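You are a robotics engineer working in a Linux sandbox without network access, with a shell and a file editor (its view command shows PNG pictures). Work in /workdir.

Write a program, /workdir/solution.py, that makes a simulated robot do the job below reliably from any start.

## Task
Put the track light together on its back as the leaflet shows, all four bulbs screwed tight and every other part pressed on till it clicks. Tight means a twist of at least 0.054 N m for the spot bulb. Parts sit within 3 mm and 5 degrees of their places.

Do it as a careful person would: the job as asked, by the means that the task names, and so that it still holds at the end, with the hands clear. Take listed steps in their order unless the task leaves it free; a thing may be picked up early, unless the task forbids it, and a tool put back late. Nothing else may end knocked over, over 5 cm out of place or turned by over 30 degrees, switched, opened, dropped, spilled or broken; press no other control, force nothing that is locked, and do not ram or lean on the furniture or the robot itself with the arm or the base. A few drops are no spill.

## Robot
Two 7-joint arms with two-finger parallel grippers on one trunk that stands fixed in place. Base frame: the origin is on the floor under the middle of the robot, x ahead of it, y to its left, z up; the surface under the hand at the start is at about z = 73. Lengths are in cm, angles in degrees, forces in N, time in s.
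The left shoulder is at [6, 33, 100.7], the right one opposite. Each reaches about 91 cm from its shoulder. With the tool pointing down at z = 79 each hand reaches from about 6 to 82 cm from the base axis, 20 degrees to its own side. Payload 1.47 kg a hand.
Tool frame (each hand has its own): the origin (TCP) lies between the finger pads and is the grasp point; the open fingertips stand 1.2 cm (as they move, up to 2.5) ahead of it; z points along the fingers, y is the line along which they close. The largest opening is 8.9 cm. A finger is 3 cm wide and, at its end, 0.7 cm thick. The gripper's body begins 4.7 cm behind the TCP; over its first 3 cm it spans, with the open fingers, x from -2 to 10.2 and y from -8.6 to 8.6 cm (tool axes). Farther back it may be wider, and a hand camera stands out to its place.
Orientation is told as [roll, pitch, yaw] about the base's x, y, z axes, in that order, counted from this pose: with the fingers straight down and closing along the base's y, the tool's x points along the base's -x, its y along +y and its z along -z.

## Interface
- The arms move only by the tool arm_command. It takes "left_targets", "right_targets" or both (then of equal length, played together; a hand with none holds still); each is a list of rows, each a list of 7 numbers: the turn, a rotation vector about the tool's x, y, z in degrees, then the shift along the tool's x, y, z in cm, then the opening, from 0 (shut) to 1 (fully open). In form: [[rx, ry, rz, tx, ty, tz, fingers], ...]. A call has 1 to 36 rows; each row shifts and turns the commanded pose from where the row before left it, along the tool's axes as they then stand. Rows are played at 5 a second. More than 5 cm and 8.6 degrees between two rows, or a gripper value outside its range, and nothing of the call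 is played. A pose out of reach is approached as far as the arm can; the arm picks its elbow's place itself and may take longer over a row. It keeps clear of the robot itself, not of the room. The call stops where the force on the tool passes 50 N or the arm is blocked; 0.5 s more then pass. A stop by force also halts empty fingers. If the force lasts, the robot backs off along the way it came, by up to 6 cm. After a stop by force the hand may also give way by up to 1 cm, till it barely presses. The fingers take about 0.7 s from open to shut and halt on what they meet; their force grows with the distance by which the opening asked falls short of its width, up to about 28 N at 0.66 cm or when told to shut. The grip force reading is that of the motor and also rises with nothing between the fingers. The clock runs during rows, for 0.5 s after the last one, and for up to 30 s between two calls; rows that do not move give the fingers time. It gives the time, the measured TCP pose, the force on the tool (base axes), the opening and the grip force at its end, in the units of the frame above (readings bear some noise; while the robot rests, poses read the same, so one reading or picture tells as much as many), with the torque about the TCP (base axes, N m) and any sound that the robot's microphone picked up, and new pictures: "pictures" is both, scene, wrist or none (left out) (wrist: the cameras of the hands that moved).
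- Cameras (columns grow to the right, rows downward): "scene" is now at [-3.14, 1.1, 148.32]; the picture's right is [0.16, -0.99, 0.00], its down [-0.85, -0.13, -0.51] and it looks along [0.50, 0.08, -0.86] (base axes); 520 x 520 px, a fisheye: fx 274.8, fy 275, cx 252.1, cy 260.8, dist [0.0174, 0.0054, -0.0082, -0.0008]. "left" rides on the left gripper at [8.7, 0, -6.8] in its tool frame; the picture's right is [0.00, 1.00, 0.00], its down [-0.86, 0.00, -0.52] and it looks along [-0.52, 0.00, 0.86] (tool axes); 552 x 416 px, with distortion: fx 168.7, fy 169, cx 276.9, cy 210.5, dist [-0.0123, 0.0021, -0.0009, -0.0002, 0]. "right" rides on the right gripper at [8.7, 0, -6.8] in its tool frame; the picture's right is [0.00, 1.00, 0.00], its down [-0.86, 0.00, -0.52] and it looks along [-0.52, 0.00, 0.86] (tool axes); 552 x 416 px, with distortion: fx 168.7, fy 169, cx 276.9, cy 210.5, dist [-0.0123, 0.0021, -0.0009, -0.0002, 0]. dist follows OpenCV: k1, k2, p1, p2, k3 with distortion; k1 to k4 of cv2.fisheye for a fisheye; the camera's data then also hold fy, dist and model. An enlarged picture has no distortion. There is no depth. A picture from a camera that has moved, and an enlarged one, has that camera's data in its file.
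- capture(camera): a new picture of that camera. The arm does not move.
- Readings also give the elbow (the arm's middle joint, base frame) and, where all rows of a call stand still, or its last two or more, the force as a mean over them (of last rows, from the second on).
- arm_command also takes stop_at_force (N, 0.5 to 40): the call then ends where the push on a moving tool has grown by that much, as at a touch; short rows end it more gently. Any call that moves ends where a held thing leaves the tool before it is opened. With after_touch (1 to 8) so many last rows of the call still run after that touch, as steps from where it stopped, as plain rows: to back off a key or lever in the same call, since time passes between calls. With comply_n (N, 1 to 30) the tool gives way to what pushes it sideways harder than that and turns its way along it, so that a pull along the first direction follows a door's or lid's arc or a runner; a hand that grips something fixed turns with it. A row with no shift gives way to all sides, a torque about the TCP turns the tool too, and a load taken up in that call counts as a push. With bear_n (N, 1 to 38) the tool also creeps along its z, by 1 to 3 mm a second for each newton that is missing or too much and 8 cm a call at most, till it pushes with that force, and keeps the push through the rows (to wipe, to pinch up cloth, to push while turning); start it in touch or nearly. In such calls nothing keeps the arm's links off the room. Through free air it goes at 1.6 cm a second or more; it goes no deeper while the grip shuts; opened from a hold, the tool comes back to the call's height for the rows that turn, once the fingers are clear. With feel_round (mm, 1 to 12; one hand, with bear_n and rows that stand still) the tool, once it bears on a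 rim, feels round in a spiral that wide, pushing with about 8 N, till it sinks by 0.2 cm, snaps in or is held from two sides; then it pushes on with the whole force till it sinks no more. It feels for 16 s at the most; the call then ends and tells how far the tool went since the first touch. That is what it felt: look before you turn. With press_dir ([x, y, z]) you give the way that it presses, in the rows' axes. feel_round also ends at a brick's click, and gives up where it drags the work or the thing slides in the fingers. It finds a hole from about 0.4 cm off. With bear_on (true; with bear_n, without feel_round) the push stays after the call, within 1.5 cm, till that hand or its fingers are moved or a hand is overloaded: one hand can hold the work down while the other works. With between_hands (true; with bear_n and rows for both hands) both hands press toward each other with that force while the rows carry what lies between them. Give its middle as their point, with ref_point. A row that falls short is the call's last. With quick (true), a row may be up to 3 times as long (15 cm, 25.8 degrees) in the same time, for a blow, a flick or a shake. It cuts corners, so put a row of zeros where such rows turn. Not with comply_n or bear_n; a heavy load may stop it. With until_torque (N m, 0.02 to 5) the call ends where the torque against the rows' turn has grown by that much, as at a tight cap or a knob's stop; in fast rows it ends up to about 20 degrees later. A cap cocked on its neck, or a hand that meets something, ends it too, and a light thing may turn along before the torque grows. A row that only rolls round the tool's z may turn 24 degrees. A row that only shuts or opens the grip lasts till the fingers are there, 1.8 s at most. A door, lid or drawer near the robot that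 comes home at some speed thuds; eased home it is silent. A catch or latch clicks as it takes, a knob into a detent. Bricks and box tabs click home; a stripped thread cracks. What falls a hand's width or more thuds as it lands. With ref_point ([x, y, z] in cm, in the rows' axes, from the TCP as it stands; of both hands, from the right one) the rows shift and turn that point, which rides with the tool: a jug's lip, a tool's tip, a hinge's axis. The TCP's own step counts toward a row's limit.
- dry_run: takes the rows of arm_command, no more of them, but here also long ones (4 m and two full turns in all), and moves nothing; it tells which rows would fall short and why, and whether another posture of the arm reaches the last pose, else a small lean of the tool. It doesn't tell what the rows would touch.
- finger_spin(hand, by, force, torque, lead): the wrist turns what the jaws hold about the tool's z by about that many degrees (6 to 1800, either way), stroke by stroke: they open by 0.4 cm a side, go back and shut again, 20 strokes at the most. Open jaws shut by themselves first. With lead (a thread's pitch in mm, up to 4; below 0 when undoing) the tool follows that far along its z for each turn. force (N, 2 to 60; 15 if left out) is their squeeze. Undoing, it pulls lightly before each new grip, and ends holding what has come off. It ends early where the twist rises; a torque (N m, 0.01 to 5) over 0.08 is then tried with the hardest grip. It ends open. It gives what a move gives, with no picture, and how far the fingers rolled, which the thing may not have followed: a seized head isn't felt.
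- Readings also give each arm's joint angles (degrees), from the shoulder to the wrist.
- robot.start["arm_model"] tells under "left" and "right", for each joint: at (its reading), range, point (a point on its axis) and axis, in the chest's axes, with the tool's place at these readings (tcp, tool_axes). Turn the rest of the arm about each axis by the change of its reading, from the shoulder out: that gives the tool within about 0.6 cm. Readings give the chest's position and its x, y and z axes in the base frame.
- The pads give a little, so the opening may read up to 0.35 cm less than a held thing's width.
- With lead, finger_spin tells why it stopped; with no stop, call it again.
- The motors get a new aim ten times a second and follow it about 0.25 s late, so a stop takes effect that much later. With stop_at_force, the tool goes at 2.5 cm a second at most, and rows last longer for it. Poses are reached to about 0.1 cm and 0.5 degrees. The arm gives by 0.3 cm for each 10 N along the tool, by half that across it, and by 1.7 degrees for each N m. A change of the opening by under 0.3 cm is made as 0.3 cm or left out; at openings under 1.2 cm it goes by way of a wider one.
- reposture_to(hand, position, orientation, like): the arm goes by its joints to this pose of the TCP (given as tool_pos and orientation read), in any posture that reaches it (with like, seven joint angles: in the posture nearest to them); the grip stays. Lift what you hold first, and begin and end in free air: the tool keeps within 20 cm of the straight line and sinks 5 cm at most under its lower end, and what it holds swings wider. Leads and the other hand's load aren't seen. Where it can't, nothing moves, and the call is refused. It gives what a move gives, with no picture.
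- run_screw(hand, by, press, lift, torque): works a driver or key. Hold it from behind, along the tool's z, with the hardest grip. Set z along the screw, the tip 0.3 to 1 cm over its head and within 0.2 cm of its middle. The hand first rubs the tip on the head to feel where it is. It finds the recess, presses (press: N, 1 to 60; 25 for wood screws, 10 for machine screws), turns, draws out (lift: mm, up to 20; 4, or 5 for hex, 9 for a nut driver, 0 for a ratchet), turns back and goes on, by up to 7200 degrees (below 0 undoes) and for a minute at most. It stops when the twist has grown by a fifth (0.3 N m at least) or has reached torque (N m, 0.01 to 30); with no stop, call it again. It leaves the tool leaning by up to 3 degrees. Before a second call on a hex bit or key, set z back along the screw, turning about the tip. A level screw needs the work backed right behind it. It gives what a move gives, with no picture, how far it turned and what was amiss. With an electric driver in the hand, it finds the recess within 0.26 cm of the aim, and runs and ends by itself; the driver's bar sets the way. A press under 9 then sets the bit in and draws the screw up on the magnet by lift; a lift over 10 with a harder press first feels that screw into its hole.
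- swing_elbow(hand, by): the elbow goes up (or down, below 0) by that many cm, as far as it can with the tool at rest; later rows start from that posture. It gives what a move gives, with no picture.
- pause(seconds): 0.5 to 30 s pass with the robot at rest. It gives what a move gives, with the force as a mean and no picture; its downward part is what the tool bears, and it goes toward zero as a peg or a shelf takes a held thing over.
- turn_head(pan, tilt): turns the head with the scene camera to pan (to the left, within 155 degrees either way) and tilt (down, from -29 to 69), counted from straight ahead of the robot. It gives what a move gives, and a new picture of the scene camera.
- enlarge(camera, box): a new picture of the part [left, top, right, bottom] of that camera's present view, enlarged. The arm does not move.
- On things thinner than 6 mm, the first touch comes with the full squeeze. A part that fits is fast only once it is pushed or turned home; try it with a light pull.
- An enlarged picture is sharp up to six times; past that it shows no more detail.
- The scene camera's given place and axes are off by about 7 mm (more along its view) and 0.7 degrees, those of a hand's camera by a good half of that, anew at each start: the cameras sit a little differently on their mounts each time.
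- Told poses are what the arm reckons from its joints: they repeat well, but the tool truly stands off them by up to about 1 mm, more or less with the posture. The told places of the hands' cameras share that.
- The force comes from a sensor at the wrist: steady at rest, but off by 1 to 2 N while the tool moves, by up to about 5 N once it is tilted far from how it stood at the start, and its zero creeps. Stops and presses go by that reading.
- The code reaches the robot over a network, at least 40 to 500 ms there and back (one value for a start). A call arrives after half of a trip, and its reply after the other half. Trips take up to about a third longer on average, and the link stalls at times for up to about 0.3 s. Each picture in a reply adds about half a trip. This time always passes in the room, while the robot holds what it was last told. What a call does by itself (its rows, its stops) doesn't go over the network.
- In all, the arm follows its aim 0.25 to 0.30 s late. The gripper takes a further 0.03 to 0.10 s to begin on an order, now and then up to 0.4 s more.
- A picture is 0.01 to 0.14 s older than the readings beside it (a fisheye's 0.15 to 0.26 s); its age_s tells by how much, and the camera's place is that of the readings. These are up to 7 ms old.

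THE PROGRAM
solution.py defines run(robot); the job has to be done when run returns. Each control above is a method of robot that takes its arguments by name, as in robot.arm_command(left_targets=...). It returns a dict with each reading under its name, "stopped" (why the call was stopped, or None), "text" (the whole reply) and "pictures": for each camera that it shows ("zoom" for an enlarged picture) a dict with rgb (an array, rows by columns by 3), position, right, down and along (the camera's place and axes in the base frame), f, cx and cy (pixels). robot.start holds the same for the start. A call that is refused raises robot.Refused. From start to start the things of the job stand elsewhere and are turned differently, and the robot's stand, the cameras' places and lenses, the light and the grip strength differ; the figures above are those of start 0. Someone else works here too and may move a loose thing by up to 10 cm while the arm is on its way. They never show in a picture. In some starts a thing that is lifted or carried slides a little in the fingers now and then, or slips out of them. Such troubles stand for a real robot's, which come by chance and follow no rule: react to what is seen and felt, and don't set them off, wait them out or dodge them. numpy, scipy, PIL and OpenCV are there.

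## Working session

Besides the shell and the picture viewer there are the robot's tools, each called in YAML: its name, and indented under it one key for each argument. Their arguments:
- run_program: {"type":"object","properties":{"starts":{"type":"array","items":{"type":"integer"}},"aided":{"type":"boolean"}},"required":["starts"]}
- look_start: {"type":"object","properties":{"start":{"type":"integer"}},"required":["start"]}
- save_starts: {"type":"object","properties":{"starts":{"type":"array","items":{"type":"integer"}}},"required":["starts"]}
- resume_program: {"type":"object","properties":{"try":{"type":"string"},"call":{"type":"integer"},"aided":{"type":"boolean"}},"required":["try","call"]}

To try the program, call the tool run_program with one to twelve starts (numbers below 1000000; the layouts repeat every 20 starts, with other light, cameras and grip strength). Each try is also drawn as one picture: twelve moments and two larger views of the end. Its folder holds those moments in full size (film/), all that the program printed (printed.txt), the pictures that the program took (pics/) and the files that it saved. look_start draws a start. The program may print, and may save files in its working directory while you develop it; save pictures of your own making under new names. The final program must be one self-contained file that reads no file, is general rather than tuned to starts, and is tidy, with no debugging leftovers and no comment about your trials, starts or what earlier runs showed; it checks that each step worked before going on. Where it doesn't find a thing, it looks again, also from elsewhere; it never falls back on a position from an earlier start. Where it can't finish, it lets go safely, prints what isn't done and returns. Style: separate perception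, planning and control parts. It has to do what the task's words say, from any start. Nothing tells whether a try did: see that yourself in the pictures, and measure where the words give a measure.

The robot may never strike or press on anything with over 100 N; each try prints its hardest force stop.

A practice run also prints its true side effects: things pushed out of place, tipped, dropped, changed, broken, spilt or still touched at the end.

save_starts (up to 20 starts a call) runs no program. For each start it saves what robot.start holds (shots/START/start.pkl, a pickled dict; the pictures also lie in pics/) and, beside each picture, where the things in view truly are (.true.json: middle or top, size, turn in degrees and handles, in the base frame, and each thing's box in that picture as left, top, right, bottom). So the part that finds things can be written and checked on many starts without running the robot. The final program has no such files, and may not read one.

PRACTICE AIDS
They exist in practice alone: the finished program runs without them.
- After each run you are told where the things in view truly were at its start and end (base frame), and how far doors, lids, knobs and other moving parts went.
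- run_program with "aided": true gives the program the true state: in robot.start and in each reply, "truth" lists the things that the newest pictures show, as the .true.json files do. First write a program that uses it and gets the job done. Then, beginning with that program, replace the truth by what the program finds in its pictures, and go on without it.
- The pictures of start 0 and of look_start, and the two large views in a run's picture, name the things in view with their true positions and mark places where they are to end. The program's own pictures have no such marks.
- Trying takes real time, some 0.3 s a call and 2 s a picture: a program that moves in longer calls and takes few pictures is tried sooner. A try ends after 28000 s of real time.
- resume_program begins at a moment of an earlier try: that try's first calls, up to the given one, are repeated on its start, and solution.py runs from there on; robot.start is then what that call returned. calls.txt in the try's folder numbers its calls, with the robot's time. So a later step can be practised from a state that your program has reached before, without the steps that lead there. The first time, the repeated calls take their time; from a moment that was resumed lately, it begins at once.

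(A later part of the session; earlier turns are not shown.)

```bash
cd /workdir && cat src/f_control.py; cat dev/debug.py dev/x_full.py dev/build.sh dev/lib.py
```

```text
# ==================================================================================================
# Control
# ==================================================================================================

class Trouble(Exception):
    """A step didn't work out; the part is looked for anew and tried again."""


class GivenUp(Exception):
    """The job can't be finished."""


class Arm:
    """One arm with its gripper and camera.  `aim` is where its tool rests when nothing pushes it."""
    POSTURE = [11, -5, 0, 110, 0, 75, -79]      # elbow up and in the shoulder's plane
    MOST_ROWS = 36

    def __init__(self, robot, name):
        self.robot, self.name = robot, name
        self.side = 1 if name == "left" else -1
        self.reply = robot.start
        self.aim = self.pose
        self.opening = FULL_OPENING     # as asked; 0 while a part is held
        self.gripped = 0.0              # the width of that part
        self.clicked = False
        self.lens = robot.start["pictures"][name]
        self.camera_places = []         # the camera's told place in the tool's frame, view by view
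        self.mount = np.eye(4)

    # Readings

    def read(self, what):
        return np.array(self.reply[f"{self.name}_{what}"], float)

    @property
    def pose(self):
        pose = shift(*self.read("tool_pos"))
        pose[:3, :3] = Rotation.from_euler("xyz", self.read("orientation"), degrees=True).as_matrix()
        return pose @ DOWN

    @property
    def width(self):
        return float(self.read("gripper_width"))

    @property
    def holding(self):
        """Whether the fingers still have what they were shut on."""
        return self.opening == 0 and abs(self.width - self.gripped) < 0.3

    @property
    def camera_in_tool(self):
        return np.mean(self.camera_places, axis=0)

    def ask(self, control, **arguments):
        """Runs one of the robot's controls, and listens for a click."""
        try:
            reply = control(**arguments)
        except self.robot.Refused as refusal:
            raise Trouble(f"the robot refused: {refusal}") from refusal
        self.clicked |= any(line.startswith("heard") and ("snap" in line or "click" in line)
                            for line in reply["text"].splitlines())
        return reply

    def call(self, control, **arguments):
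        """Runs a control that moves the arm, and tells why it was stopped."""
        self.reply = self.ask(control, **arguments)
        self.aim = self.pose
        return self.reply["stopped"] or ""

    def view(self, box, blockers=()):
        reply = self.ask(self.robot.enlarge, camera=self.name, box=[int(v) for v in box])
        view = View(reply["pictures"]["zoom"], self.mount, blockers)
        self.camera_places.append(inverse(self.pose) @ view.told)
        view.blockers.append((gripper_shape(self.width), self.tool_in(view)))
        return view

    def view_of(self, points, margin, blockers=()):
        """An enlarged view that holds the points, with a margin in cm round them."""
        around = np.asarray(points)[:, None] + margin * np.vstack([np.eye(3), -np.eye(3)])
        pixels = project(self.lens, self.pose @ self.camera_in_tool @ self.mount, around.reshape(-1, 3))
        whole = np.array(self.lens["rgb"].shape[1::-1]) - 1.0
        size = whole * np.clip((np.ptp(pixels, axis=0) / whole).max(), 1 / 6, 1)
        corner = np.clip((pixels.min(axis=0) + pixels.max(axis=0) - size) / 2, 0, whole - size)
        return self.view(np.r_[corner, corner + size], blockers)

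    def tool_in(self, view):
        """The tool's pose when the view was taken."""
        return view.told @ inverse(self.camera_in_tool)

    # Rows

    def row(self, rotation=(0, 0, 0), step=(0, 0, 0), opening=None):
        share = np.clip((self.opening if opening is None else opening) / FULL_OPENING, 0, 1)
        return np.r_[rotation, step, share].tolist()

    def rows_between(self, start, goal, step):
        """Rows along the straight line, half as long at both ends."""
        rotation = rotation_vector(inverse(start) @ goal)
        way = goal[:3, 3] - start[:3, 3]
        count = np.ceil(max(np.linalg.norm(way) / step, np.linalg.norm(rotation) / 8.4, 1e-3))
        shares = np.ones(1) if count == 1 else np.r_[0.5, np.ones(int(count) - 1), 0.5] / count
        rows = []
        for share in shares:
            rows.append(self.row(share * rotation, share * way @ start[:3, :3]))
            start = start @ turn(*share * rotation)
        return rows

    def play(self, rows, **options):
        """Plays the rows, and tells why they were stopped."""
        held = self.holding
        for first in range(0, len(rows), self.MOST_ROWS):
            stopped = self.call(self.robot.arm_command, **options,
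                                **{f"{self.name}_targets": rows[first:first + self.MOST_ROWS]})
            if held and not self.holding:
                raise Trouble("it slipped in the fingers")
            if stopped:
                return stopped
        return ""

    # Free moves

    def move(self, *goals, step=4.5, rest=2, guarded=False):
        """Goes through the poses in straight lines, and comes to rest at the last."""
        rows, start = [], self.aim
        for goal in goals:
            if goal is goals[-1] or not np.allclose(start, goal, atol=0.05):
                rows += [self.row()] * bool(rows) + self.rows_between(start, goal, step)
                start = goal
        stopped = self.play(rows + [self.row()] * rest, **{"stop_at_force": 10} if guarded else {})
        if "left the tool" in stopped:      # the fingers have only come off something
            self.move(goals[-1], step=step, rest=rest, guarded=guarded)
        elif stopped:
            raise Trouble(stopped)

    def settle_onto(self, goal):
        """Comes down onto the goal in three guarded moves that take out the level error."""
        self.move(shift(z=1.0) @ goal, step=2.0, guarded=True)
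        for over, gain in (0.5, 0.9), (0.0, 0.5):
            error = goal[:3, 3] + over * UP - self.aim[:3, 3]
            self.move(shift(*error * [gain, gain, 1]) @ self.aim, guarded=True)
        if gap(self.pose, goal) > 0.4:
            raise Trouble("the arm doesn't get there")

    def reposture(self, goal):
        self.call(self.robot.reposture_to, hand=self.name, position=goal[:3, 3].tolist(),
                  orientation=roll_pitch_yaw(goal @ DOWN).tolist(), like=self.POSTURE)

    # Fingers

    def open(self, opening):
        self.opening = min(opening, FULL_OPENING)
        self.play([self.row()] * 3)

    def shut_on(self, width):
        """Shuts slowly, so as to centre the part first, and tells whether it has that width."""
        rows = [self.row(opening=min(width + extra, self.opening))
                for extra in np.arange(1.0, -0.8, -0.35)]
        self.play(rows + [self.row(opening=0)] * 2)
        self.opening, self.gripped = 0, self.width
        return abs(self.gripped - width) < 0.35

    # Moves in touch

    @property
    def down(self):
        """Straight down, in the tool's axes."""
        return -self.aim[2, :3]

    def lower(self, distance, force, step):
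        """Goes straight down till something resists, and tells whether something did."""
        count = max(1, int(np.ceil(distance / step)))
        rows = [self.row(step=self.down * distance / count)] * count
        return bool(self.play(rows + [self.row()], stop_at_force=force))

    def rub(self, radius, force):
        """Circles twice under a light push, so that the load slides off a bevel into its hole."""
        steps = np.arange(13)
        radii = radius * np.clip(np.minimum(steps / 3, (12 - steps) / 2), 0, 1)
        path = radii[:, None] * np.c_[np.cos(steps * np.pi / 3), np.sin(steps * np.pi / 3), 0 * steps]
        rows = [self.row(step=step @ self.aim[:3, :3]) for step in np.diff(path, axis=0)]
        self.play([self.row()] * 2 + rows + [self.row()], bear_n=force, press_dir=self.down.tolist())

    def bear(self, force, rows):
        """Pushes straight down with that force, and gives way sideways."""
        self.play([self.row()] * rows, bear_n=force, comply_n=3, press_dir=self.down.tolist())

    def spin(self, degrees, torque, lead):
        """Turns what stands between the fingers, stroke by stroke, till the twist rises."""
        self.call(self.robot.finger_spin, hand=self.name, by=degrees, force=15, torque=torque,
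                  lead=np.copysign(lead, degrees))
        self.opening = self.width

    def twist_after(self, rows, **options):
        """Plays the rows, and gives the torque against a clockwise turn of the tool."""
        self.play(rows, **options)
        return -self.read("wrist_torque") @ self.pose[:3, 2]

    def tighten(self, width, torque):
        """Grips and turns on in short steps, up to about the torque; gives the twist reached.

        A light push keeps the part underneath from swivelling along too early.
        """
        zero = np.mean([self.twist_after([self.row()]) for _ in range(4)])
        self.shut_on(width)
        self.play([self.row()] * 3, bear_n=6)
        twists = []
        while len(twists) < 3 or (len(twists) < 10 and np.mean(twists[-3:]) < torque):
            rows = [self.row((0, 0, 2))] * 2 + [self.row()]
            twists.append(self.twist_after(rows, bear_n=6) - zero)
        return np.mean(twists[-3:])


# ---- dev only ----
import time as _time, traceback as _tb, pickle as _pk
_S = dict(t=0, n=0, f=None, rec=[], last=None, ev=[])
def _fmt(v):
    if isinstance(v, Fit): return _fmt(v.pose) + ' m=%.2f' % v.match
    if isinstance(v, np.ndarray) and v.shape == (4, 4):
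        r = rotation_vector(v @ DOWN if v[2, 2] < -0.5 else v)
        w = v @ DOWN if v[2, 2] < -0.5 else v
        return '<%.2f %.2f %.2f y%.1f t%.1f,%.1f>' % (*v[:3, 3], yaw_of(v), *np.degrees(np.arcsin(np.clip(w[:2, 2], -1, 1))))
    if isinstance(v, np.ndarray): return '[' + ' '.join('%.2f' % x for x in v.ravel()) + ']'
    if isinstance(v, (float, np.floating)): return '%.2f' % v
    return str(v).replace('\n', ' | ')
def log(*a):
    _S['f'].write('%6.1f #%d ' % (_S['t'], _S['n']) + ' '.join(map(_fmt, a)) + '\n'); _S['f'].flush()
class _Proxy:
    def __init__(s, r): s.r = r; s.start = r.start; s.Refused = r.Refused
    def __getattr__(s, name):
        def call(**k):
            rep = getattr(s.r, name)(**k); _S['n'] += 1; _S['t'] = rep.get('t', _S['t'])
            for p in rep.get('pictures', {}).values(): p['n'] = _S['n']
            if name not in ('enlarge', 'capture', 'dry_run'):
                h = k.get('hand') or ('left' if 'left_targets' in k else 'right')
                extra = [l for l in rep['text'].split('\n') if not (l.startswith(('left_', 'right_', 't:', 'chest', 'head', 'stops so')) or 'joints allow' in l)]
                opts = {a: b for a, b in k.items() if 'targets' not in a and a not in ('hand', 'like', 'position', 'orientation')}
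                log('   .', h[0], name[:4], len(k.get(h + '_targets', [])), opts or '', rep[h + '_tool_pos'], rep[h + '_orientation'], 'F', rep[h + '_force'], 'T', rep[h + '_wrist_torque'], 'w', rep[h + '_gripper_width'], 'q', [int(x) for x in rep[h + '_joint angles']], *extra)
                for l in extra:
                    if ('left the tool' in l and k.get(h+'_targets',[[1]])[0][-1]==0) or 'blocked' in l or ('heard' in l and 'snap' not in l): _S['ev'].append('%.0f:%s' % (_S['t'], l[-60:] if 'heard' in l else l[14:55]))
            return rep
        return call
def _wrap(name):
    f = globals()[name]
    def g(kind, a, b, *r, **k):
        out = f(kind, a, b, *r, **k)
        vs = a if isinstance(a, list) else [b]
        _S['rec'].append(dict(fn=name, kind=kind.name, guess=None if isinstance(a, list) else a, args=(b,) + r if isinstance(a, list) else r, kw=k, views=[(v.picture.get('n'), inverse(v.told) @ v.pose, [p for s, p in v.blockers]) for v in vs], out=[(o.pose, o.match) for o in (out if isinstance(out, list) else [out])]))
        return out
    globals()[name] = g
for _n in ('find_upright', 'refine_standing', 'refine_held', 'find_anyhow', 'find_again'): _wrap(_n)
_rf = refine_freely
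def refine_freely(kind, guess, *views):
    out = _rf(kind, guess, *views)
    import sys
    if sys._getframe(1).f_code.co_name in ('straddle', 'measure_offered'):
        log('   refine_freely', kind, guess, '->', out, 'chg', carry(out.pose, kind.middle) - carry(guess, kind.middle), rotation_vector(out.pose @ inverse(guess)), 'each', [_rf(kind, guess, v).match for v in views])
        _S['rec'].append(dict(fn='refine_freely', kind=kind.name, guess=guess, args=(), kw={}, views=[(v.picture.get('n'), inverse(v.told) @ v.pose, [p for s, p in v.blockers]) for v in views], out=[(out.pose, out.match)]))
    return out
_fmt0 = _fmt
def _fmt(v):
    if isinstance(v, Part): return v.kind.name + _fmt0(v.pose)
    if isinstance(v, Kind): return v.name
    if isinstance(v, View): return 'view'
    if isinstance(v, Grip): return 'grip' + _fmt0(v.tool) + ' %.2f/%.2f' % (v.width, v.opening)
    if isinstance(v, (list, tuple)): return '(' + ' '.join(map(_fmt, v)) + ')'
    return _fmt0(v)
def _trace(cls, name, enter=False, extra=None):
    f = getattr(cls, name)
    def g(s, *a, **k):
        if enter: log(enter, name, *a)
        out = f(s, *a, **k)
        if not enter: log('<', name, *a, '->', out, *(extra(s, *a) if extra else ()))
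        return out
    setattr(cls, name, g)
def _tracef(name, extra=None):
    f = globals()[name]
    def g(*a, **k):
        out = f(*a, **k); log('  ', name, a[0], '->', out, *(extra(out, *a) if extra else ())); return out
    globals()[name] = g
_tracef('find_upright'); _tracef('find_again')
_fa = find_anyhow
def find_anyhow(kind, views, point, tiles):
    out = _fa(kind, views, point, tiles); log('   find_anyhow', kind, point, tiles, '->', [(carry(f.pose, kind.middle), f.pose[:3, 2], f.match) for f in out[:5]]); return out
for _n in ('refine_standing', 'refine_held'): _tracef(_n, lambda o, k, g, *r: ('chg', o.pose[:3, 3] - g[:3, 3]))
_trace(Job, 'install', '====='); _trace(Job, 'search', '>>>'); _trace(Job, 'put_down', '>>>'); _trace(Job, 'pick_up', '>>>'); _trace(Job, 'pass_over', '>>>'); _trace(Job, 'part_hands', '>>>')
_trace(Job, 'sight', extra=lambda s, *a: (s.arm.mount[:3, 3], rotation_vector(s.arm.mount)))
_trace(Job, 'insert', extra=lambda s, h: (s.load_pose()[:3, 3] - h[:3, 3], s.arm.clicked))
_trace(Job, 'inspect', extra=lambda s, p, h: (p.pose[:3, 3] - h[:3, 3],))
for _n in ('press_home', 'screw_home', 'straddle'): _trace(Job, _n)
_trace(Job, 'survey', extra=lambda s: (s.scene.mat, s.scene.track, len(s.scene.parts)))
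_trace(Arm, 'tighten')
_run = run
def run(robot):
    import builtins
    _S.update(t=0, n=0, f=open('log.txt', 'w'), rec=[], ev=[]); c = _time.process_time()
    def pr(*a): log('PRINT', *a); builtins.print('%.0f' % _S['t'], *a)
    globals()['print'] = pr
    try: _run(_Proxy(robot))
    except Exception: pr(_tb.format_exc()[-900:])
    _pk.dump(_S['rec'], open('rec.pkl', 'wb'))
    builtins.print('cpu %.0f' % (_time.process_time() - c), _S['ev'])


# ---- dev: full job, with parts toppled on purpose
import os as _os, re as _re
SCEN = [[(STOP,1,'p',62),(BULB,-1,'r',50)],[(CONNECTOR,1,'r',60),(HOLDER,-1,'r',60)],[(COVER,-1,'r',70),(SHADE,1,'r',60)],
        [(COVER,-1,'u',0),(ADAPTER,1,'r',40)],[(STOP,-1,'u',0),(BULB,1,'u',0)],[(ADAPTER,1,'p',60),(SHADE,-1,'u',0)],
        [(STOP,1,'R',50),(HOLDER,-1,'u',0)],[(CONNECTOR,1,'u',0),(BULB,1,'r',50)],[(ADAPTER,-1,'R',60),(SHADE,1,'p',60)],
        [(HOLDER,1,'p',70),(BULB,1,'p',45)],[],[]]
_todo = list(SCEN[int(_re.search(r'start(\d+)', _os.getcwd())[1]) % 12])
_install = Job.install
def _inst(job, part, place):
    for sc in _todo:
        kind, side, how, ang = sc
        if kind is part.kind and side == job.arm.side and not job.load:
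            _todo.remove(sc); print('TEST', kind.name, how); job.take(part)
            if how == 'u':
                job.park(); job.pass_over(FOOT); job.put_down(); job.lose(part, 'turned over')
            topple(job, kind, how, ang, job.arm.pose)
            raise Trouble('toppled')
    return _install(job, part, place)
Job.install = _inst
def topple(job, kind, how, ang, t0):
    arm = job.arm
    arm.move(shift(z=12) @ t0)
    cands = [t0 @ (turn(y=s * ang) if how in 'pd' else turn(x=s * ang)) for s in (1, -1)]
    tilted = max(cands, key=lambda t: t[2, 0] if how in 'pd' else t[0, 2] * (1 if how == 'r' else -1))
    clear = {'p': 2.0, 'r': 4.5, 'R': 3.5, 'd': 10}[how] + (3 if kind in (HOLDER, SHADE, BULB, ADAPTER) else 0)
    arm.move(shift(z=12) @ tilted)
    arm.lower(12 - clear, 4, 0.6)
    arm.open(arm.width + 0.5); arm.open(arm.width + 1); arm.open(8.89); arm.play([arm.row()] * 4)
    arm.move(shift(z=12) @ tilted); arm.move(shift(z=14) @ t0)
    job.load = None
#!/bin/bash
# dev build: sources + debug layer (+ optional extra file)
cd /workdir; cat src/[a-z]_*.py dev/debug.py $1 > solution.py; python3 -c "import ast;ast.parse(open('solution.py').read())"
import pickle,glob,sys,time
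for f in sorted(glob.glob('/workdir/src/[a-e]_*.py')): exec(compile(open(f).read(),f,'exec'))
np.set_printoptions(precision=3,suppress=True,linewidth=170)
MOUNTS=pickle.load(open('/workdir/dev/mounts15.pkl','rb'))
def mnt(d): return shift(*d[:3])@turn(*d[3:])
def V15(s,name):
    p=pickle.load(open(f'/workdir/runs/015_start{s}/{name}.pkl','rb')); return View(p,mnt(MOUNTS[s,name[0]]))
def overlay(view,shape,pose,scale=1.0,im=None,col=None):
    if im is None: im=cv2.resize(view.picture['rgb'][:,:,::-1],None,fx=scale,fy=scale,interpolation=cv2.INTER_CUBIC).copy()
    P,T,W=view.outline(shape,pose)
    for (u,v),w in zip(view.project(carry(pose,P)),W):
        cv2.circle(im,(int(((u+.5)*scale-.5)*16),int(((v+.5)*scale-.5)*16)),14,col or ((0,255,0) if w>0.9 else (255,0,255)),-1,cv2.LINE_AA,4)
    return im
def crop(view,im,shape,pose,scale,size=400):
    P,T,W=view.outline(shape,pose); uv=view.project(carry(pose,P))*scale
    a=np.maximum(uv.min(0)-15,0).astype(int); b=(uv.max(0)+15).astype(int); c=im[a[1]:b[1],a[0]:b[0]]
    k=size/max(c.shape[:2]); return cv2.resize(c,None,fx=k,fy=k,interpolation=cv2.INTER_AREA)
def tile(ims,cols,out):
    H=max(i.shape[0] for i in ims);W=max(i.shape[1] for i in ims); rows=(len(ims)+cols-1)//cols
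    o=np.zeros((rows*H,cols*W,3),np.uint8)
    for k,i in enumerate(ims): o[k//cols*H:k//cols*H+i.shape[0],k%cols*W:k%cols*W+i.shape[1]]=i
    cv2.imwrite(out,o)
def desc(p): return np.r_[p[:3,3],yaw_of(p),tilt_of(p)]
import json
KINDS={k.name:k for k in (TRACK,)+LEAFLET_ORDER}
def loadpic(run,n):
    calls=[int(l.split()[0]) for l in open(f'/workdir/runs/{run}/calls.txt') if 'enlarge' in l]
    f=sorted(glob.glob(f'/workdir/runs/{run}/pics/*_zoom.json'),key=lambda f:int(f.split('/')[-1].split('_')[0]))[calls.index(n)]; p=json.load(open(f))
    p={k:(np.array(v) if isinstance(v,list) else v) for k,v in p.items()}; p['rgb']=cv2.imread(f[:-5]+'.png')[:,:,::-1].copy(); return p
def recs(run): return pickle.load(open(f'/workdir/runs/{run}/rec.pkl','rb'))
def recview(run,r,i=0,w=None):
    n,m,bl=r['views'][i]; k=KINDS[r['kind']]
    v=View(loadpic(run,n),m); v.tool=bl[-1]
    v.blockers=[(gripper_shape(w or (k.size[1]+(0 if r['fn']=='refine_held' else 1.6) if k is not TRACK else 3.3)),bl[-1])]
    return v
def showrecs(items,cols=3,out='/tmp/m.png',size=500):
    ims=[]
    for run,n in items:
        r=max((r for r in recs(run) if r['views'][0][0]==n),key=lambda r:r['out'][0][1]); v=recview(run,r); k=KINDS[r['kind']]
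        im=overlay(v,k.shape,r['out'][0][0],1.5); im=cv2.resize(im,(size,size*im.shape[0]//im.shape[1]),interpolation=cv2.INTER_AREA)
        cv2.putText(im,f'{run[-8:]} #{n} {r["fn"]} {r["out"][0][1]:.2f}',(5,15),0,0.5,(0,255,255),1); ims.append(im)
    tile(ims,cols,out)
def showall(items,cols=3,out='/tmp/m.png',size=500,raw=False):
    """items: (run, first view's call number); shows every view of the last record with that first view"""
    ims=[]
    for run,n in items:
        r=[r for r in recs(run) if r['views'][0][0]==n][-1]; k=KINDS[r['kind']]
        for i in range(len(r['views'])):
            v=recview(run,r,i)
            for o in ([False,True] if raw else [True]):
                im=overlay(v,k.shape,r['out'][0][0],1.5) if o else v.picture['rgb'][:,:,::-1].copy(); im=cv2.resize(im,(size,size*im.shape[0]//im.shape[1]),interpolation=cv2.INTER_AREA)
                cv2.putText(im,f'{run[-8:]} #{r["views"][i][0]} {r["fn"]} {r["out"][0][1]:.2f}',(5,15),0,0.5,(0,255,255),1); ims.append(im)
    tile(ims,cols,out)
```

```bash
cd /workdir && cat src/g_job.py
```

```text
# ==================================================================================================
# The job
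# ==================================================================================================

WORK_AREA = (57, 0), (32, 56)       # middle and half size of what the two arms reach
SURVEY_BOX = (96, 0, 456, 270)      # the part of a hand camera's view that is clear of the gripper
TIGHT = 0.054                       # N m
THREAD_LEAD = 3.4                   # mm
MOST_SETBACKS = 8                   # in a row, before the job is given up


class Job:
    def __init__(self, robot):
        self.arms = {1: Arm(robot, "left"), -1: Arm(robot, "right")}
        self.arm = self.arms[-1]        # the arm at work; the other one is parked
        self.scene = Scene(mat=TABLE)
        self.load = None                # the part in the fingers
        self.held = None                # its pose in the tool's frame
        self.way_back = None            # the tool pose that sets it down again
        self.lost_at = None             # where a missing part was last seen
        self.track_in_doubt = False

    # Getting about

    def below(self):
        """How far the fingers or their load reach under the TCP."""
        return max(tips_ahead(2), overhang(self.load.kind, self.held) if self.load else 0)

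    def travel(self, goal, stay_up=False):
        """Goes up, over everything on the way, and down to the goal."""
        arm = self.arm
        z = self.scene.travel_height(arm.aim, goal, self.below(), self.load)
        arm.move(at_height(arm.aim, max(z, arm.aim[2, 3])), at_height(goal, max(z, goal[2, 3])),
                 step=4.5 if self.load is None else 3.5)
        if not stay_up and z > goal[2, 3]:
            arm.move(goal, step=2.0, guarded=True)

    def park(self):
        arm = self.arm
        self.travel(parking_pose(arm.side))
        if abs(arm.read("joint angles")[2]) > 15:
            arm.reposture(parking_pose(arm.side))

    def use(self, side):
        if self.arm.side != side:
            self.park()
            self.arm = self.arms[side]

    # Finding things

    def survey(self):
        """Calibrates both cameras, and finds the track and the parts."""
        for side in -1, 1:
            self.arms[side].reposture(parking_pose(side))
        self.scene.mat = float(np.mean([self.calibrate(side) for side in (-1, 1)]))
        pose, views = self.find_track()
        self.scene.track = Part(TRACK, pose)
        self.add_parts(views)
        self.lost_at = self.scene.track.middle

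    def overview(self, side, attempt):
        self.use(side)
        views = []
        for pose in survey_poses(side, attempt):
            self.travel(pose)
            views.append(self.arm.view(SURVEY_BOX))
        return views

    def calibrate(self, side):
        """Finds how an arm's camera sits, from a bulb on its side; gives the mat's height."""
        for attempt in range(3):
            bulb = best_of(find_in_depth(BULB, view, TABLE + up, (52, 22 * side), (18, 20))
                           for view, up in product(self.overview(side, attempt), (-0.5, 2, 4.5)))
            face = self.sight(carry(bulb.pose, BULB.face * UP)) if bulb.match > FAR_MATCH else None
            if face is not None:
                return face[2] - BULB.face
            self.arm.mount = np.eye(4)
        raise Trouble(f"the {self.arm.name} camera finds no bulb to be calibrated on")

    def sight(self, face):
        """Looks at a bulb's face from all round, and gives its place if the views agree."""
        arm, sightings = self.arm, []
        for offset in calibration_offsets(arm.side):
            arm.move(shift(*face) @ offset)
            view = arm.view_of([face], 4.5)
            fit = find_in_depth(BULB, view, face[2] - BULB.face, face, (2.5, 2.5))
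            sighting = view.told, carry(inverse(view.pose) @ fit.pose, BULB.face * UP)
            mount, place, miss = solve_mount(sightings + [sighting])
            if fit.match > NEAR_MATCH and miss < 0.07:
                arm.mount, face = mount, place
                sightings.append(sighting)
            elif not sightings:
                break
        arm.move(pointing_down(*face + 18 * UP, 90 * arm.side), rest=0)
        return face if len(sightings) >= 6 else None

    def find_track(self):
        """Gives the track's pose, and the views of the whole work that show it."""
        for attempt in range(3):
            first = self.arm.side
            views = self.overview(first, attempt) + self.overview(-first, attempt)
            fit = find_upright(TRACK, views, self.scene.mat, *WORK_AREA)[0]
            if fit.match > FAR_MATCH:
                return fit.pose, views
        raise Trouble("the track isn't found")

    def add_parts(self, views):
        """Adds to the scene the parts that the views show, the plainest ones last."""
        scene = self.scene
        for kind in HOLDER, SHADE, BULB, COVER, ADAPTER, CONNECTOR, STOP:
            for fit in find_upright(kind, views, scene.mat, *WORK_AREA, len(kind.places) + 3):
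                part = Part(kind, fit.pose)
                taken = scene.taken(part, min(kind.size[:2]) / 2 - 0.5)
                if fit.match > FAR_MATCH and scene.missing(kind) and not taken:
                    scene.parts.append(part)
        scene.laid_out = [Part(thing.kind, thing.pose) for thing in scene.things()]

    def candidates(self, kind, point, close):
        """Fits of a part round a point, from two views in which all known things are left out."""
        scene, views = self.scene, []
        self.use(side_for(point, self.arm.side))
        for pose in stereo_poses(self.arm.side, point, 12 if close else 24):
            self.travel(pose, stay_up=True)
            blockers = scene.blockers(point)
            views.append(self.arm.view_of([point + 2 * UP], 8 if close else 16, blockers))
            for thing in scene.things():
                views[-1].explain(thing.kind.shape, thing.pose)
        return [fit for fit in find_anyhow(kind, views, point, 1 if close else 3)
                if fit.match > FAR_MATCH and scene.plausible(Part(kind, fit.pose))]

    def findings(self, kind):
        """Looks all over for a missing part, and gives a close fit of all that may be it."""
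        examined = []
        for spot in search_spots(self.scene, self.lost_at):
            for fit in self.candidates(kind, spot, close=False)[:6]:
                point = np.r_[carry(fit.pose, kind.middle)[:2], spot[2]]
                if all(np.linalg.norm((point - other) * [1, 1, 2]) > 2.5 for other in examined):
                    examined.append(point)
                    yield from self.candidates(kind, point, close=True)[:1]

    def search(self, kind):
        fit = first_good(self.findings(kind), enough=0.56)
        if fit is None or fit.match < NEAR_MATCH:
            raise GivenUp(f"one {kind.name} is nowhere to be seen")
        pose = upright(*fit.pose[:3, 3], yaw_of(fit.pose)) if stands(fit.pose) else fit.pose
        self.scene.parts.append(Part(kind, pose))

    def lose(self, part, why):
        self.scene.parts.remove(part)
        self.lost_at = part.middle
        raise Trouble(why)

    # Looking closely

    def look_at(self, part, margin):
        return self.arm.view_of(part.points, margin, self.scene.blockers(part.middle, part))

    def measure_loose(self, part):
        """Sees anew where a part is that is about to be taken, and gives how far off it was."""
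        fit = find_again(part.kind, part.pose, self.look_at(part, 1.2))
        off = gap(fit.pose, part.pose)
        if fit.match < (FAR_MATCH if off < 0.35 else GOOD_MATCH):
            self.lose(part, "it isn't where it was")
        part.pose = fit.pose
        return off

    def measure_load(self):
        """Sees anew how the part sits between the fingers."""
        arm, part = self.arm, self.load
        part.pose = self.load_pose()
        view = arm.view_of(part.points, 0.5)
        tool = arm.tool_in(view)
        fit = refine_held(part.kind, tool @ self.held, view)
        if not confirms(fit, tool @ self.held):
            raise Trouble("it doesn't sit right in the fingers")
        self.held, part.pose = inverse(tool) @ fit.pose, fit.pose

    def measure_base(self, kind, place):
        """Sees anew where the part stands that takes this one."""
        base = self.scene.fitted(GOES_ON[kind], place)
        pivot = np.array([place if base.kind is TRACK else 0, 0, base.kind.face])
        point = carry(base.pose, pivot)
        view = self.arm.view_of([point], 4.2, self.scene.blockers(point, base))
        fit = refine_standing(base.kind, base.pose, view, pivot)
        if not confirms(fit, base.pose):
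            self.track_in_doubt = True
            raise Trouble(f"the {base.kind.name} isn't seen where it should be")
        base.pose = fit.pose

    def inspect(self, part, home):
        """Looks how a part sits that was put on, and tells whether it may be home."""
        guess = upright(*home[:3, 3], yaw_of(part.pose))
        view = self.look_at(part, 0.7)
        if part.kind is BULB:
            guess = find_upright(BULB, [view], home[2, 3], home[:2, 3], (1, 1), z_slack=0.5)[0].pose
        fit = refine_standing(part.kind, guess, view, tilt=1.0, z_slack=0.5)
        if fit.match < NEAR_MATCH:
            return True
        part.pose = fit.pose
        return abs(fit.pose[2, 3] - home[2, 3]) < 0.35

    # Taking a part

    def take(self, part, plan=plan_grip):
        arm = self.arm
        for _ in range(3):
            grip = plan(self.scene, arm.side, part)
            arm.opening = grip.opening
            above = at_height(grip.tool, part.top + 1.2 + tips_ahead(grip.opening))
            if gap(arm.aim, above) > 1:
                self.travel(above)
            else:
                arm.move(above, guarded=True)
            if self.measure_loose(part) > 0.7:
                continue
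            grip = plan(self.scene, arm.side, part)
            if self.straddle(part, grip):
                if arm.shut_on(grip.width):
                    self.load, self.held, self.way_back = part, squeezed(part, arm.pose), arm.pose
                    return
                arm.open(grip.opening)
            arm.move(at_height(arm.aim, above[2, 3]), step=2.5)
        self.lose(part, "it can't be gripped")

    def straddle(self, part, grip):
        """Lowers the open fingers round the part, and tells whether it is still between them."""
        arm = self.arm
        arm.opening = grip.opening
        arm.move(at_height(grip.tool, arm.aim[2, 3]), rest=0)
        if arm.lower(arm.aim[2, 3] - grip.tool[2, 3], 10, 0.5):
            return False
        refine = refine_standing if stands(part.pose) else refine_freely
        fit = refine(part.kind, part.pose, self.look_at(part, 0.5))
        if not confirms(fit, part.pose) or gap(fit.pose, part.pose) > 0.45:
            return False
        part.pose = fit.pose
        return True

    # Parts that lie, or stand too close to others or too far away

    def pick_up(self, part):
        """Takes a part in whatever way it can; one that lies goes from hand to hand till it is up."""
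        self.use(side_for(part.middle, self.arm.side))
        self.take(part, plan_pick)
        ends = plan_passes(part, self.arm.pose)
        if ends:
            self.park()
        for end in ends:
            self.pass_over(end)

    def pass_over(self, end):
        """Passes the load to the other hand, which takes it by that end."""
        giver, taker, part = self.arm, self.arms[-self.arm.side], self.load
        offer = plan_offer(giver.side, part.kind, self.held, end)
        part.pose = offer @ self.held
        grip = plan_taking_over(part, offer, end)
        try:
            giver.reposture(shift(y=12 * giver.side) @ offer)
            taker.reposture(grip.tool @ shift(z=-14))
            taker.opening = grip.opening
            giver.move(offer, step=3.5)
            for back in 6, 3.5:
                taker.move(grip.tool @ shift(z=-back), step=2.5)
                self.measure_offered(giver, taker)
                grip = plan_taking_over(part, giver.pose, end)
            taker.move(grip.tool, step=0.5, guarded=True)
            if not taker.shut_on(grip.width):
                raise Trouble("the other hand doesn't get hold of it")
            self.arm, self.held = taker, squeezed(part, taker.pose)
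            self.way_back = plan_putting_aside(self.scene, taker.side, part, self.held)
        finally:
            self.part_hands()

    def measure_offered(self, giver, taker):
        """Sees how the part that one hand holds out lies before the other."""
        part = self.load
        part.pose = self.load_pose()
        view = taker.view_of(part.points, 0.7, [(gripper_shape(giver.width), giver.pose)])
        fit = refine_freely(part.kind, part.pose, view)
        if fit.match < FAR_MATCH:
            raise Trouble("it doesn't sit right in the fingers")
        self.held, part.pose = inverse(giver.pose) @ fit.pose, fit.pose

    def part_hands(self):
        """Draws the empty hand back from the one that holds the load, and parks both."""
        empty = self.arms[-self.arm.side]
        empty.open(empty.width + PLAY)
        empty.move(empty.aim @ shift(z=-7), step=2.5, rest=0)
        empty.move(shift(y=10 * empty.side) @ empty.aim, rest=0)
        for arm in empty, self.arm:
            arm.reposture(parking_pose(arm.side))

    def put_down(self):
        """Frees the hand: what it still has is set down gently."""
        arm, part = self.arm, self.load
        if arm.width > 0.5:
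            hang = 0 if arm.holding else max(part.kind.size)
            self.held = shift(z=hang) @ self.held
            with suppress(Trouble):     # from wherever the hand gets to, it goes down to a touch
                self.travel(shift(z=1.5 + hang) @ self.way_back)
            arm.lower(arm.aim[2, 3] - self.way_back[2, 3] + 0.5, 4, 0.2)
        self.let_go()
        if tilt_of(part.pose) < LEANING:
            part.pose = self.scene.fallen(part)

    # Putting a part on

    def load_pose(self):
        return self.arm.pose @ self.held

    def height_over(self, home):
        return self.load_pose()[2, 3] - home[2, 3]

    def line_up(self, place):
        """Carries the load to just over where it enters; gives its home."""
        arm, kind, scene = self.arm, self.load.kind, self.scene
        tool = plan_setting(arm.side, kind, self.held, scene.home(kind, place))
        self.travel(shift(z=kind.entry + 3) @ tool @ shift(x=-3.5), stay_up=True)
        self.measure_load()
        self.measure_base(kind, place)
        home = scene.home(kind, place)
        tool = plan_setting(arm.side, kind, self.held, home)
        arm.move(at_height(tool, arm.aim[2, 3]), step=2.5, rest=0)
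        arm.settle_onto(shift(z=kind.entry + 0.3) @ tool)
        return home

    def insert(self, home):
        """Lowers the load into the part that takes it, and tells whether it went in."""
        arm, kind = self.arm, self.load.kind
        if kind.entry < 3 or not arm.lower(self.height_over(home) - 1.5, 6, 0.45):
            arm.lower(self.height_over(home) + 0.3, 5, 0.22)
        for radius in 0.22, 0.32, 0.42:
            if self.height_over(home) > kind.catch:
                arm.rub(radius, 4)
        if self.height_over(home) < kind.catch + 0.25:
            arm.bear(kind.push, 10 if kind.push > 10 else 5)
        if self.height_over(home) < kind.catch or arm.clicked:
            return True
        arm.bear(2, 8)      # lifting from a hard push would drag the track along
        return False

    def let_go(self):
        """Opens the fingers, and lifts them clear of the part."""
        arm, part = self.arm, self.load
        part.pose, self.load = self.load_pose(), None
        arm.open(arm.width + PLAY)
        self.rise_over(part)

    def rise_over(self, part):
        arm = self.arm
        z = max(part.top + 2 + tips_ahead(arm.opening), arm.aim[2, 3])
        arm.move(pointing_down(*arm.aim[:2, 3], z, yaw_of(arm.aim)), step=2.5)

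    def press_with_tips(self, part, force):
        arm, kind = self.arm, part.kind
        arm.opening = kind.press_span
        z = part.pose[2, 3] + kind.face + tips_ahead(kind.press_span) + 0.6
        tool = pointing_down(*part.pose[:2, 3], z, yaw_of(arm.aim))
        arm.move(at_height(tool, max(arm.aim[2, 3], z + 1.0)), rest=1)
        arm.settle_onto(tool)
        arm.lower(1.5, 6, 0.25)
        arm.bear(force, 10)
        arm.move(shift(z=2.5) @ tool, step=1.0, rest=0)
        arm.opening = kind.size[1] + PLAY
        self.rise_over(part)

    def press_home(self, home):
        """Lets go of a part that is in, presses it till it clicks, and tells whether it did."""
        part = self.load
        self.let_go()
        for force in 26, 30, 34:
            if self.inspect(part, home) and self.arm.clicked:
                return True
            self.press_with_tips(part, force)
        return self.inspect(part, home) and self.arm.clicked

    def screw_home(self, home):
        """Screws in a bulb that stands in its holder, and tells whether it is down and tight."""
        arm, part, width = self.arm, self.load, BULB.size[1]
        if tilt_of(self.held @ DOWN) > 2.5 or np.linalg.norm(self.held[:2, 3]) > 0.25:
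            self.let_go()
            self.take(part)
        arm.spin(1080, 1.1 * TIGHT, THREAD_LEAD)
        twist = arm.tighten(width, 1.5 * TIGHT)
        self.let_go()
        if self.inspect(part, home) and twist > 1.1 * TIGHT:
            return True
        self.take(part)
        arm.spin(-900, 1.1 * TIGHT, THREAD_LEAD)
        arm.shut_on(width)
        return False

    def install(self, part, place):
        fasten = self.screw_home if part.kind is BULB else self.press_home
        for _ in range(3):
            if self.load is None:
                self.take(part)
            self.arm.clicked = False
            home = self.line_up(place)
            if self.insert(home) and fasten(home):
                part.place = place
                return
        raise Trouble("it doesn't go on")

    # The leaflet's steps

    def advance(self, kind):
        """Puts on one part of the kind, or makes one ready for that; tells whether one went on."""
        scene = self.scene
        if self.load:
            self.put_down()
        if self.track_in_doubt:
            scene.move_track(self.find_track()[0])
            self.track_in_doubt = False
        while scene.missing(kind):
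            self.search(kind)
        choice = plan_next(scene, kind, self.arm.side)
        if choice:
            side, part, place = choice
            self.use(side)
        else:
            part = max(scene.loose(kind), key=lambda part: tilt_of(part.pose))
            self.pick_up(part)
            place = plan_place(scene, self.arm.side, kind, self.held)
        if place is None:
            self.way_back = plan_putting_aside(scene, self.arm.side, part, self.held)
            self.put_down()
            return False
        self.install(part, place)
        return True

    def assemble(self, kind):
        setbacks = 0
        while self.scene.open_places(kind):
            if setbacks == MOST_SETBACKS:
                raise GivenUp(f"one {kind.name} can't be put on")
            try:
                setbacks = 0 if self.advance(kind) else setbacks + 1
            except Trouble as trouble:
                print(f"{kind.name}: {trouble}")
                setbacks += 1

    def finish(self):
        if self.load:
            self.put_down()
        self.park()


def run(robot):
    job = Job(robot)
    try:
        job.survey()
        for kind in LEAFLET_ORDER:
            job.assemble(kind)
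    except (Trouble, GivenUp) as trouble:
        print(f"Given up: {trouble}")
    try:
        job.finish()
    except Trouble as trouble:
        print(f"The hand isn't parked: {trouble}")
    undone = [f"{len(places)} x {kind.name}" for kind in LEAFLET_ORDER
              if (places := job.scene.open_places(kind))]
    print("Not done: " + ", ".join(undone) if undone else "The track light is put together.")
```

```bash
cd /workdir && grep -v '   \. ' runs/026_start9/log.txt | cut -c1-260 | awk '$1>560' | head -120; cat runs/026_start9/printed.txt; ls runs/026_start9
```

```text
 571.0 #281 PRINT holder: toppled
 571.0 #281 ===== install holder<45.47 17.12 74.70 y0.0 t0.0,0.0> 22.50
 576.2 #283    find_upright holder -> (<46.39 14.22 74.70 y-0.0 t0.0,0.0> m=0.16)
 576.2 #283    refine_standing holder -> <46.42 16.15 74.73 y0.0 t0.0,0.0> m=0.16 chg [0.95 -0.97 0.03]
 576.2 #283    refine_standing holder -> <46.30 14.17 74.76 y-0.0 t0.0,0.0> m=0.22 chg [-0.08 -0.05 0.05]
 576.2 #283    find_again holder -> <46.30 14.17 74.76 y-0.0 t0.0,0.0> m=0.22
 576.2 #283 PRINT holder: it isn't where it was
 576.2 #283 >>> search holder
 583.0 #287    find_anyhow holder [45.47 17.12 74.76] 3 -> (([46.54 15.58 77.62] [0.02 0.88 0.48] 0.80) ([46.54 15.58 77.62] [0.02 0.88 0.48] 0.80) ([46.58 15.40 78.11] [-0.03 -0.08 -1.00] 0.41) ([44.35 8.11 76.83] [0.04 -0.08 -1.00] 0.41) ([46.67 15.80 77.36]
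 598.9 #291    find_anyhow holder [46.54 15.58 74.76] 1 -> (([46.53 15.62 77.58] [0.02 0.88 0.48] 0.77) ([46.53 15.62 77.58] [0.02 0.88 0.48] 0.77) ([46.53 15.62 77.58] [0.02 0.88 0.48] 0.75) ([46.53 15.60 77.57] [0.09 0.93 0.37] 0.35) ([46.56 15.49 77.04] [-0
 598.9 #291 ===== install holder<45.51 7.63 74.67 y-0.0 t0.0,0.0> 22.50
 605.8 #294    find_upright holder -> (<45.50 7.73 74.69 y-0.0 t0.0,-0.0> m=0.87)
 605.8 #294    refine_standing holder -> <45.50 7.73 74.69 y-0.0 t0.0,0.0> m=0.87 chg [-0.01 0.10 0.02]
 605.8 #294    refine_standing holder -> <45.50 7.73 74.69 y-0.0 t0.0,-0.0> m=0.87 chg [0.00 -0.00 0.00]
 605.8 #294    find_again holder -> <45.50 7.73 74.69 y-0.0 t0.0,0.0> m=0.87
 609.8 #297    refine_standing holder -> <45.50 7.72 74.68 y-0.0 t0.0,0.0> m=0.88 chg [0.00 -0.01 -0.01]
 609.8 #297 < straddle holder<45.50 7.72 74.68 y-0.0 t0.0,0.0> grip<45.50 7.73 78.65 y90.1 t0.0,0.0> 5.60/7.20 -> True
 617.2 #300    refine_held holder -> <65.79 27.90 87.12 y0.0 t-0.2,-0.0> m=0.82 chg [0.01 -0.02 0.02]
 617.2 #301    refine_standing adapter -> <65.86 24.34 76.06 y90.4 t-0.0,-0.0> m=0.83 chg [0.01 -0.05 -0.01]
 628.6 #307 < insert <65.86 24.34 82.66 y90.1 t0.0,0.0> -> True [0.14 0.02 -0.09] True
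 632.6 #310    refine_standing holder -> <65.94 24.36 82.67 y0.5 t0.2,-0.1> m=0.87 chg [0.09 0.02 0.01]
 632.6 #310 < inspect holder<65.94 24.36 82.67 y0.5 t0.2,-0.1> <65.86 24.34 82.66 y90.1 t0.0,0.0> -> True [0.09 0.02 0.01]
 632.6 #310 < press_home <65.86 24.34 82.66 y90.1 t0.0,0.0> -> True
 632.6 #310 ===== install holder<45.42 -3.98 74.75 y0.0 t0.0,-0.0> 12.00
 641.0 #313    find_upright holder -> (<45.55 -3.90 74.68 y-0.0 t-0.0,-0.0> m=0.86)
 641.0 #313    refine_standing holder -> <45.55 -3.90 74.68 y0.0 t0.0,-0.0> m=0.86 chg [0.13 0.09 -0.07]
 641.0 #313    refine_standing holder -> <45.55 -3.89 74.67 y-0.0 t-0.0,-0.0> m=0.86 chg [-0.00 0.00 -0.00]
 641.0 #313    find_again holder -> <45.55 -3.89 74.67 y-0.0 t-0.0,-0.0> m=0.86
 645.1 #316    refine_standing holder -> <45.54 -3.89 74.69 y-0.0 t-0.0,-0.0> m=0.87 chg [-0.01 0.01 0.02]
 645.1 #316 < straddle holder<45.54 -3.89 74.69 y-0.0 t-0.0,-0.0> grip<45.55 -3.89 78.63 y90.1 t0.0,0.0> 5.60/7.20 -> True
 652.7 #319    refine_held holder -> <66.03 17.33 89.00 y-0.6 t-0.3,-0.1> m=0.83 chg [0.03 0.00 -0.01]
 652.7 #320    refine_standing adapter -> <65.93 13.86 76.08 y89.7 t-0.3,-0.0> m=0.73 chg [0.00 -0.00 0.01]
 665.1 #326 < insert <65.93 13.86 82.68 y90.1 t0.0,0.0> -> True [0.07 0.01 0.00] True
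 669.1 #329    refine_standing holder -> <65.69 13.91 82.74 y-0.0 t-0.2,0.1> m=0.86 chg [-0.24 0.05 0.06]
 669.1 #329 < inspect holder<65.69 13.91 82.74 y-0.0 t-0.2,0.1> <65.93 13.86 82.68 y90.1 t0.0,0.0> -> True [-0.24 0.05 0.06]
 669.1 #329 < press_home <65.93 13.86 82.68 y90.1 t0.0,0.0> -> True
 672.8 #330 ===== install holder<45.38 -13.38 74.64 y0.0 t-0.0,0.0> -22.50
 677.7 #333    find_upright holder -> (<45.39 -13.44 74.66 y0.0 t0.0,-0.0> m=0.83)
 677.7 #333    refine_standing holder -> <45.39 -13.44 74.66 y0.0 t-0.0,0.0> m=0.83 chg [0.01 -0.07 0.02]
 677.7 #333    refine_standing holder -> <45.39 -13.44 74.67 y0.0 t0.0,0.0> m=0.83 chg [-0.00 0.00 0.00]
 677.7 #333    find_again holder -> <45.39 -13.44 74.67 y0.0 t0.0,0.0> m=0.83
 681.7 #336    refine_standing holder -> <45.38 -13.45 74.68 y0.0 t-0.0,-0.0> m=0.87 chg [-0.01 -0.01 0.01]
 681.7 #336 < straddle holder<45.38 -13.45 74.68 y0.0 t-0.0,-0.0> grip<45.39 -13.44 78.62 y-89.9 t0.0,0.0> 5.60/7.20 -> True
 688.7 #339    refine_held holder -> <65.63 -24.39 87.07 y-0.4 t0.0,-0.1> m=0.79 chg [-0.09 -0.02 -0.02]
 688.7 #340    refine_standing adapter -> <65.87 -20.78 76.09 y90.4 t-0.0,0.2> m=0.75 chg [0.01 0.01 -0.02]
 700.1 #346 < insert <65.87 -20.78 82.69 y90.1 t0.0,0.0> -> True [0.05 -0.00 -0.19] True
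 704.2 #349    refine_standing holder -> <65.91 -20.80 82.67 y-0.0 t0.1,0.0> m=0.80 chg [0.05 -0.01 -0.02]
 704.2 #349 < inspect holder<65.91 -20.80 82.67 y-0.0 t0.1,0.0> <65.87 -20.78 82.69 y90.1 t0.0,0.0> -> True [0.05 -0.01 -0.02]
 704.2 #349 < press_home <65.87 -20.78 82.69 y90.1 t0.0,0.0> -> True
 704.2 #349 >>> pick_up holder<46.47 13.52 76.43 y87.0 t1.4,61.3>
 712.2 #353    find_again holder -> <46.46 13.53 76.46 y87.0 t1.4,61.2> m=0.88
 716.0 #356    refine_freely holder <46.46 13.53 76.46 y87.0 t1.4,61.2> -> <46.45 13.55 76.47 y87.0 t1.4,61.1> m=0.87 chg [-0.02 0.02 0.01] [0.10 -0.01 0.02] each (0.87)
 716.0 #356 < straddle holder<46.45 13.55 76.47 y87.0 t1.4,61.1> grip<46.58 17.64 79.47 y88.4 t0.0,0.0> 5.60/7.20 -> True
 722.8 #358 >>> pass_over -1
 731.9 #363    refine_freely holder <46.06 -2.34 102.89 y89.9 t0.1,89.9> -> <45.93 -2.45 102.71 y89.7 t0.2,86.6> m=0.86 chg [-0.12 -0.12 -0.03] [3.38 -0.00 -0.14] each (0.86)
 733.6 #365    refine_freely holder <45.93 -2.45 102.71 y89.7 t0.2,86.6> -> <45.91 -2.46 102.73 y89.5 t0.3,86.5> m=0.88 chg [-0.01 -0.01 0.02] [0.09 0.01 -0.15] each (0.88)
 739.2 #367 >>> part_hands
 751.1 #372 >>> pass_over 1
 762.9 #377    refine_freely holder <46.01 -2.19 103.02 y89.9 t0.1,89.9> -> <46.03 -2.20 102.98 y89.8 t0.2,89.7> m=0.89 chg [0.02 -0.02 -0.04] [-0.07 0.00 -0.15] each (0.89)
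 764.6 #379    refine_freely holder <46.03 -2.20 102.98 y89.8 t0.2,89.7> -> <46.04 -2.19 103.00 y89.7 t0.3,89.7> m=0.90 chg [0.01 0.01 0.02] [0.02 -0.00 -0.02] each (0.90)
 770.5 #381 >>> part_hands
 783.9 #386 >>> put_down
 799.6 #392 ===== install holder<45.46 15.59 74.76 y-92.8 t0.0,0.0> -12.00
 805.7 #395    find_upright holder -> (<45.36 15.46 74.68 y-0.0 t-0.0,-0.0> m=0.82)
 805.7 #395    refine_standing holder -> <45.36 15.46 74.68 y-92.8 t0.0,-0.0> m=0.82 chg [-0.11 -0.13 -0.08]
 805.7 #395    refine_standing holder -> <45.36 15.46 74.67 y-0.0 t-0.0,-0.0> m=0.82 chg [-0.00 -0.00 -0.01]
 805.7 #395    find_again holder -> <45.36 15.46 74.68 y-92.8 t0.0,-0.0> m=0.82
 809.7 #398    refine_standing holder -> <45.33 15.44 74.67 y-92.8 t-0.0,-0.0> m=0.86 chg [-0.03 -0.02 -0.01]
 809.7 #398 < straddle holder<45.33 15.44 74.67 y-92.8 t-0.0,-0.0> grip<45.36 15.46 78.64 y-89.9 t0.0,0.0> 5.60/7.20 -> True
 814.1 #401    refine_held holder -> <45.15 15.41 82.27 y-92.8 t-0.0,-0.0> m=0.85 chg [-0.08 -0.01 0.02]
 814.1 #402    refine_standing adapter -> <66.79 -9.29 76.08 y90.4 t-0.3,0.1> m=0.10 chg [0.94 0.98 -0.02]
 814.1 #402 PRINT holder: the adapter isn't seen where it should be
 814.1 #402 >>> put_down
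 839.5 #416    find_upright track -> (<41.12 -4.24 75.08 y89.7 t0.0,0.0> m=0.20)
 854.2 #425    find_upright track -> (<39.37 -6.71 74.60 y90.9 t-0.0,0.0> m=0.14)
 870.1 #434    find_upright track -> (<41.22 0.80 74.71 y90.8 t-0.0,-0.0> m=0.14)
 870.1 #434 PRINT holder: the track isn't found
 885.0 #443    find_upright track -> (<40.28 -8.04 74.95 y90.3 t-0.0,0.0> m=0.12)
 900.0 #452    find_upright track -> (<39.29 -5.65 74.45 y90.9 t-0.0,-0.0> m=0.13)
 916.3 #461    find_upright track -> (<41.33 -1.33 74.86 y90.7 t-0.0,-0.0> m=0.15)
 916.3 #461 PRINT holder: the track isn't found
 932.5 #471    find_upright track -> (<40.45 -1.73 74.70 y90.9 t0.0,0.0> m=0.15)
 946.9 #480    find_upright track -> (<39.37 -12.24 74.62 y90.9 t-0.0,-0.0> m=0.14)
 964.1 #489    find_upright track -> (<41.25 0.80 74.76 y90.7 t-0.0,-0.0> m=0.15)
 964.1 #489 PRINT holder: the track isn't found
 979.4 #498    find_upright track -> (<40.20 0.32 75.12 y89.7 t0.0,-0.0> m=0.14)
 994.0 #507    find_upright track -> (<39.30 -5.69 74.46 y90.9 t-0.0,-0.0> m=0.14)
1010.2 #516    find_upright track -> (<41.28 -4.53 74.73 y90.8 t-0.0,0.0> m=0.15)
1010.2 #516 PRINT holder: the track isn't found
1025.3 #525    find_upright track -> (<41.18 2.67 75.11 y89.7 t-0.0,-0.0> m=0.18)
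1041.1 #535    find_upright track -> (<39.24 -7.16 74.54 y90.6 t-0.0,-0.0> m=0.13)
1057.1 #544    find_upright track -> (<41.28 1.59 74.79 y90.7 t-0.0,0.0> m=0.15)
1057.1 #544 PRINT holder: the track isn't found
1071.8 #553    find_upright track -> (<41.17 -2.20 75.12 y89.8 t0.0,0.0> m=0.20)
1086.6 #562    find_upright track -> (<39.34 -6.73 74.57 y90.9 t-0.0,0.0> m=0.14)
1102.1 #571    find_upright track -> (<41.18 2.08 74.68 y90.7 t-0.0,-0.0> m=0.15)
1102.1 #571 PRINT holder: the track isn't found
1102.1 #571 PRINT Given up: one holder can't be put on
1107.4 #572 PRINT Not done: 1 x holder, 4 x bulb, 4 x shade
371 adapter: it slipped in the fingers
381 adapter: it isn't where it was
537 TEST holder p
571 holder: toppled
576 holder: it isn't where it was
814 holder: the adapter isn't seen where it should be
870 holder: the track isn't found
916 holder: the track isn't found
964 holder: the track isn't found
1010 holder: the track isn't found
1057 holder: the track isn't found
1102 holder: the track isn't found
1102 Given up: one holder can't be put on
1107 Not done: 1 x holder, 4 x bulb, 4 x shade
cpu 153 ['371: 5 (left hand): the held thing left the t']
calls.txt
film
film.png
log.txt
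pics
printed.txt
rec.pkl
solution.py
```

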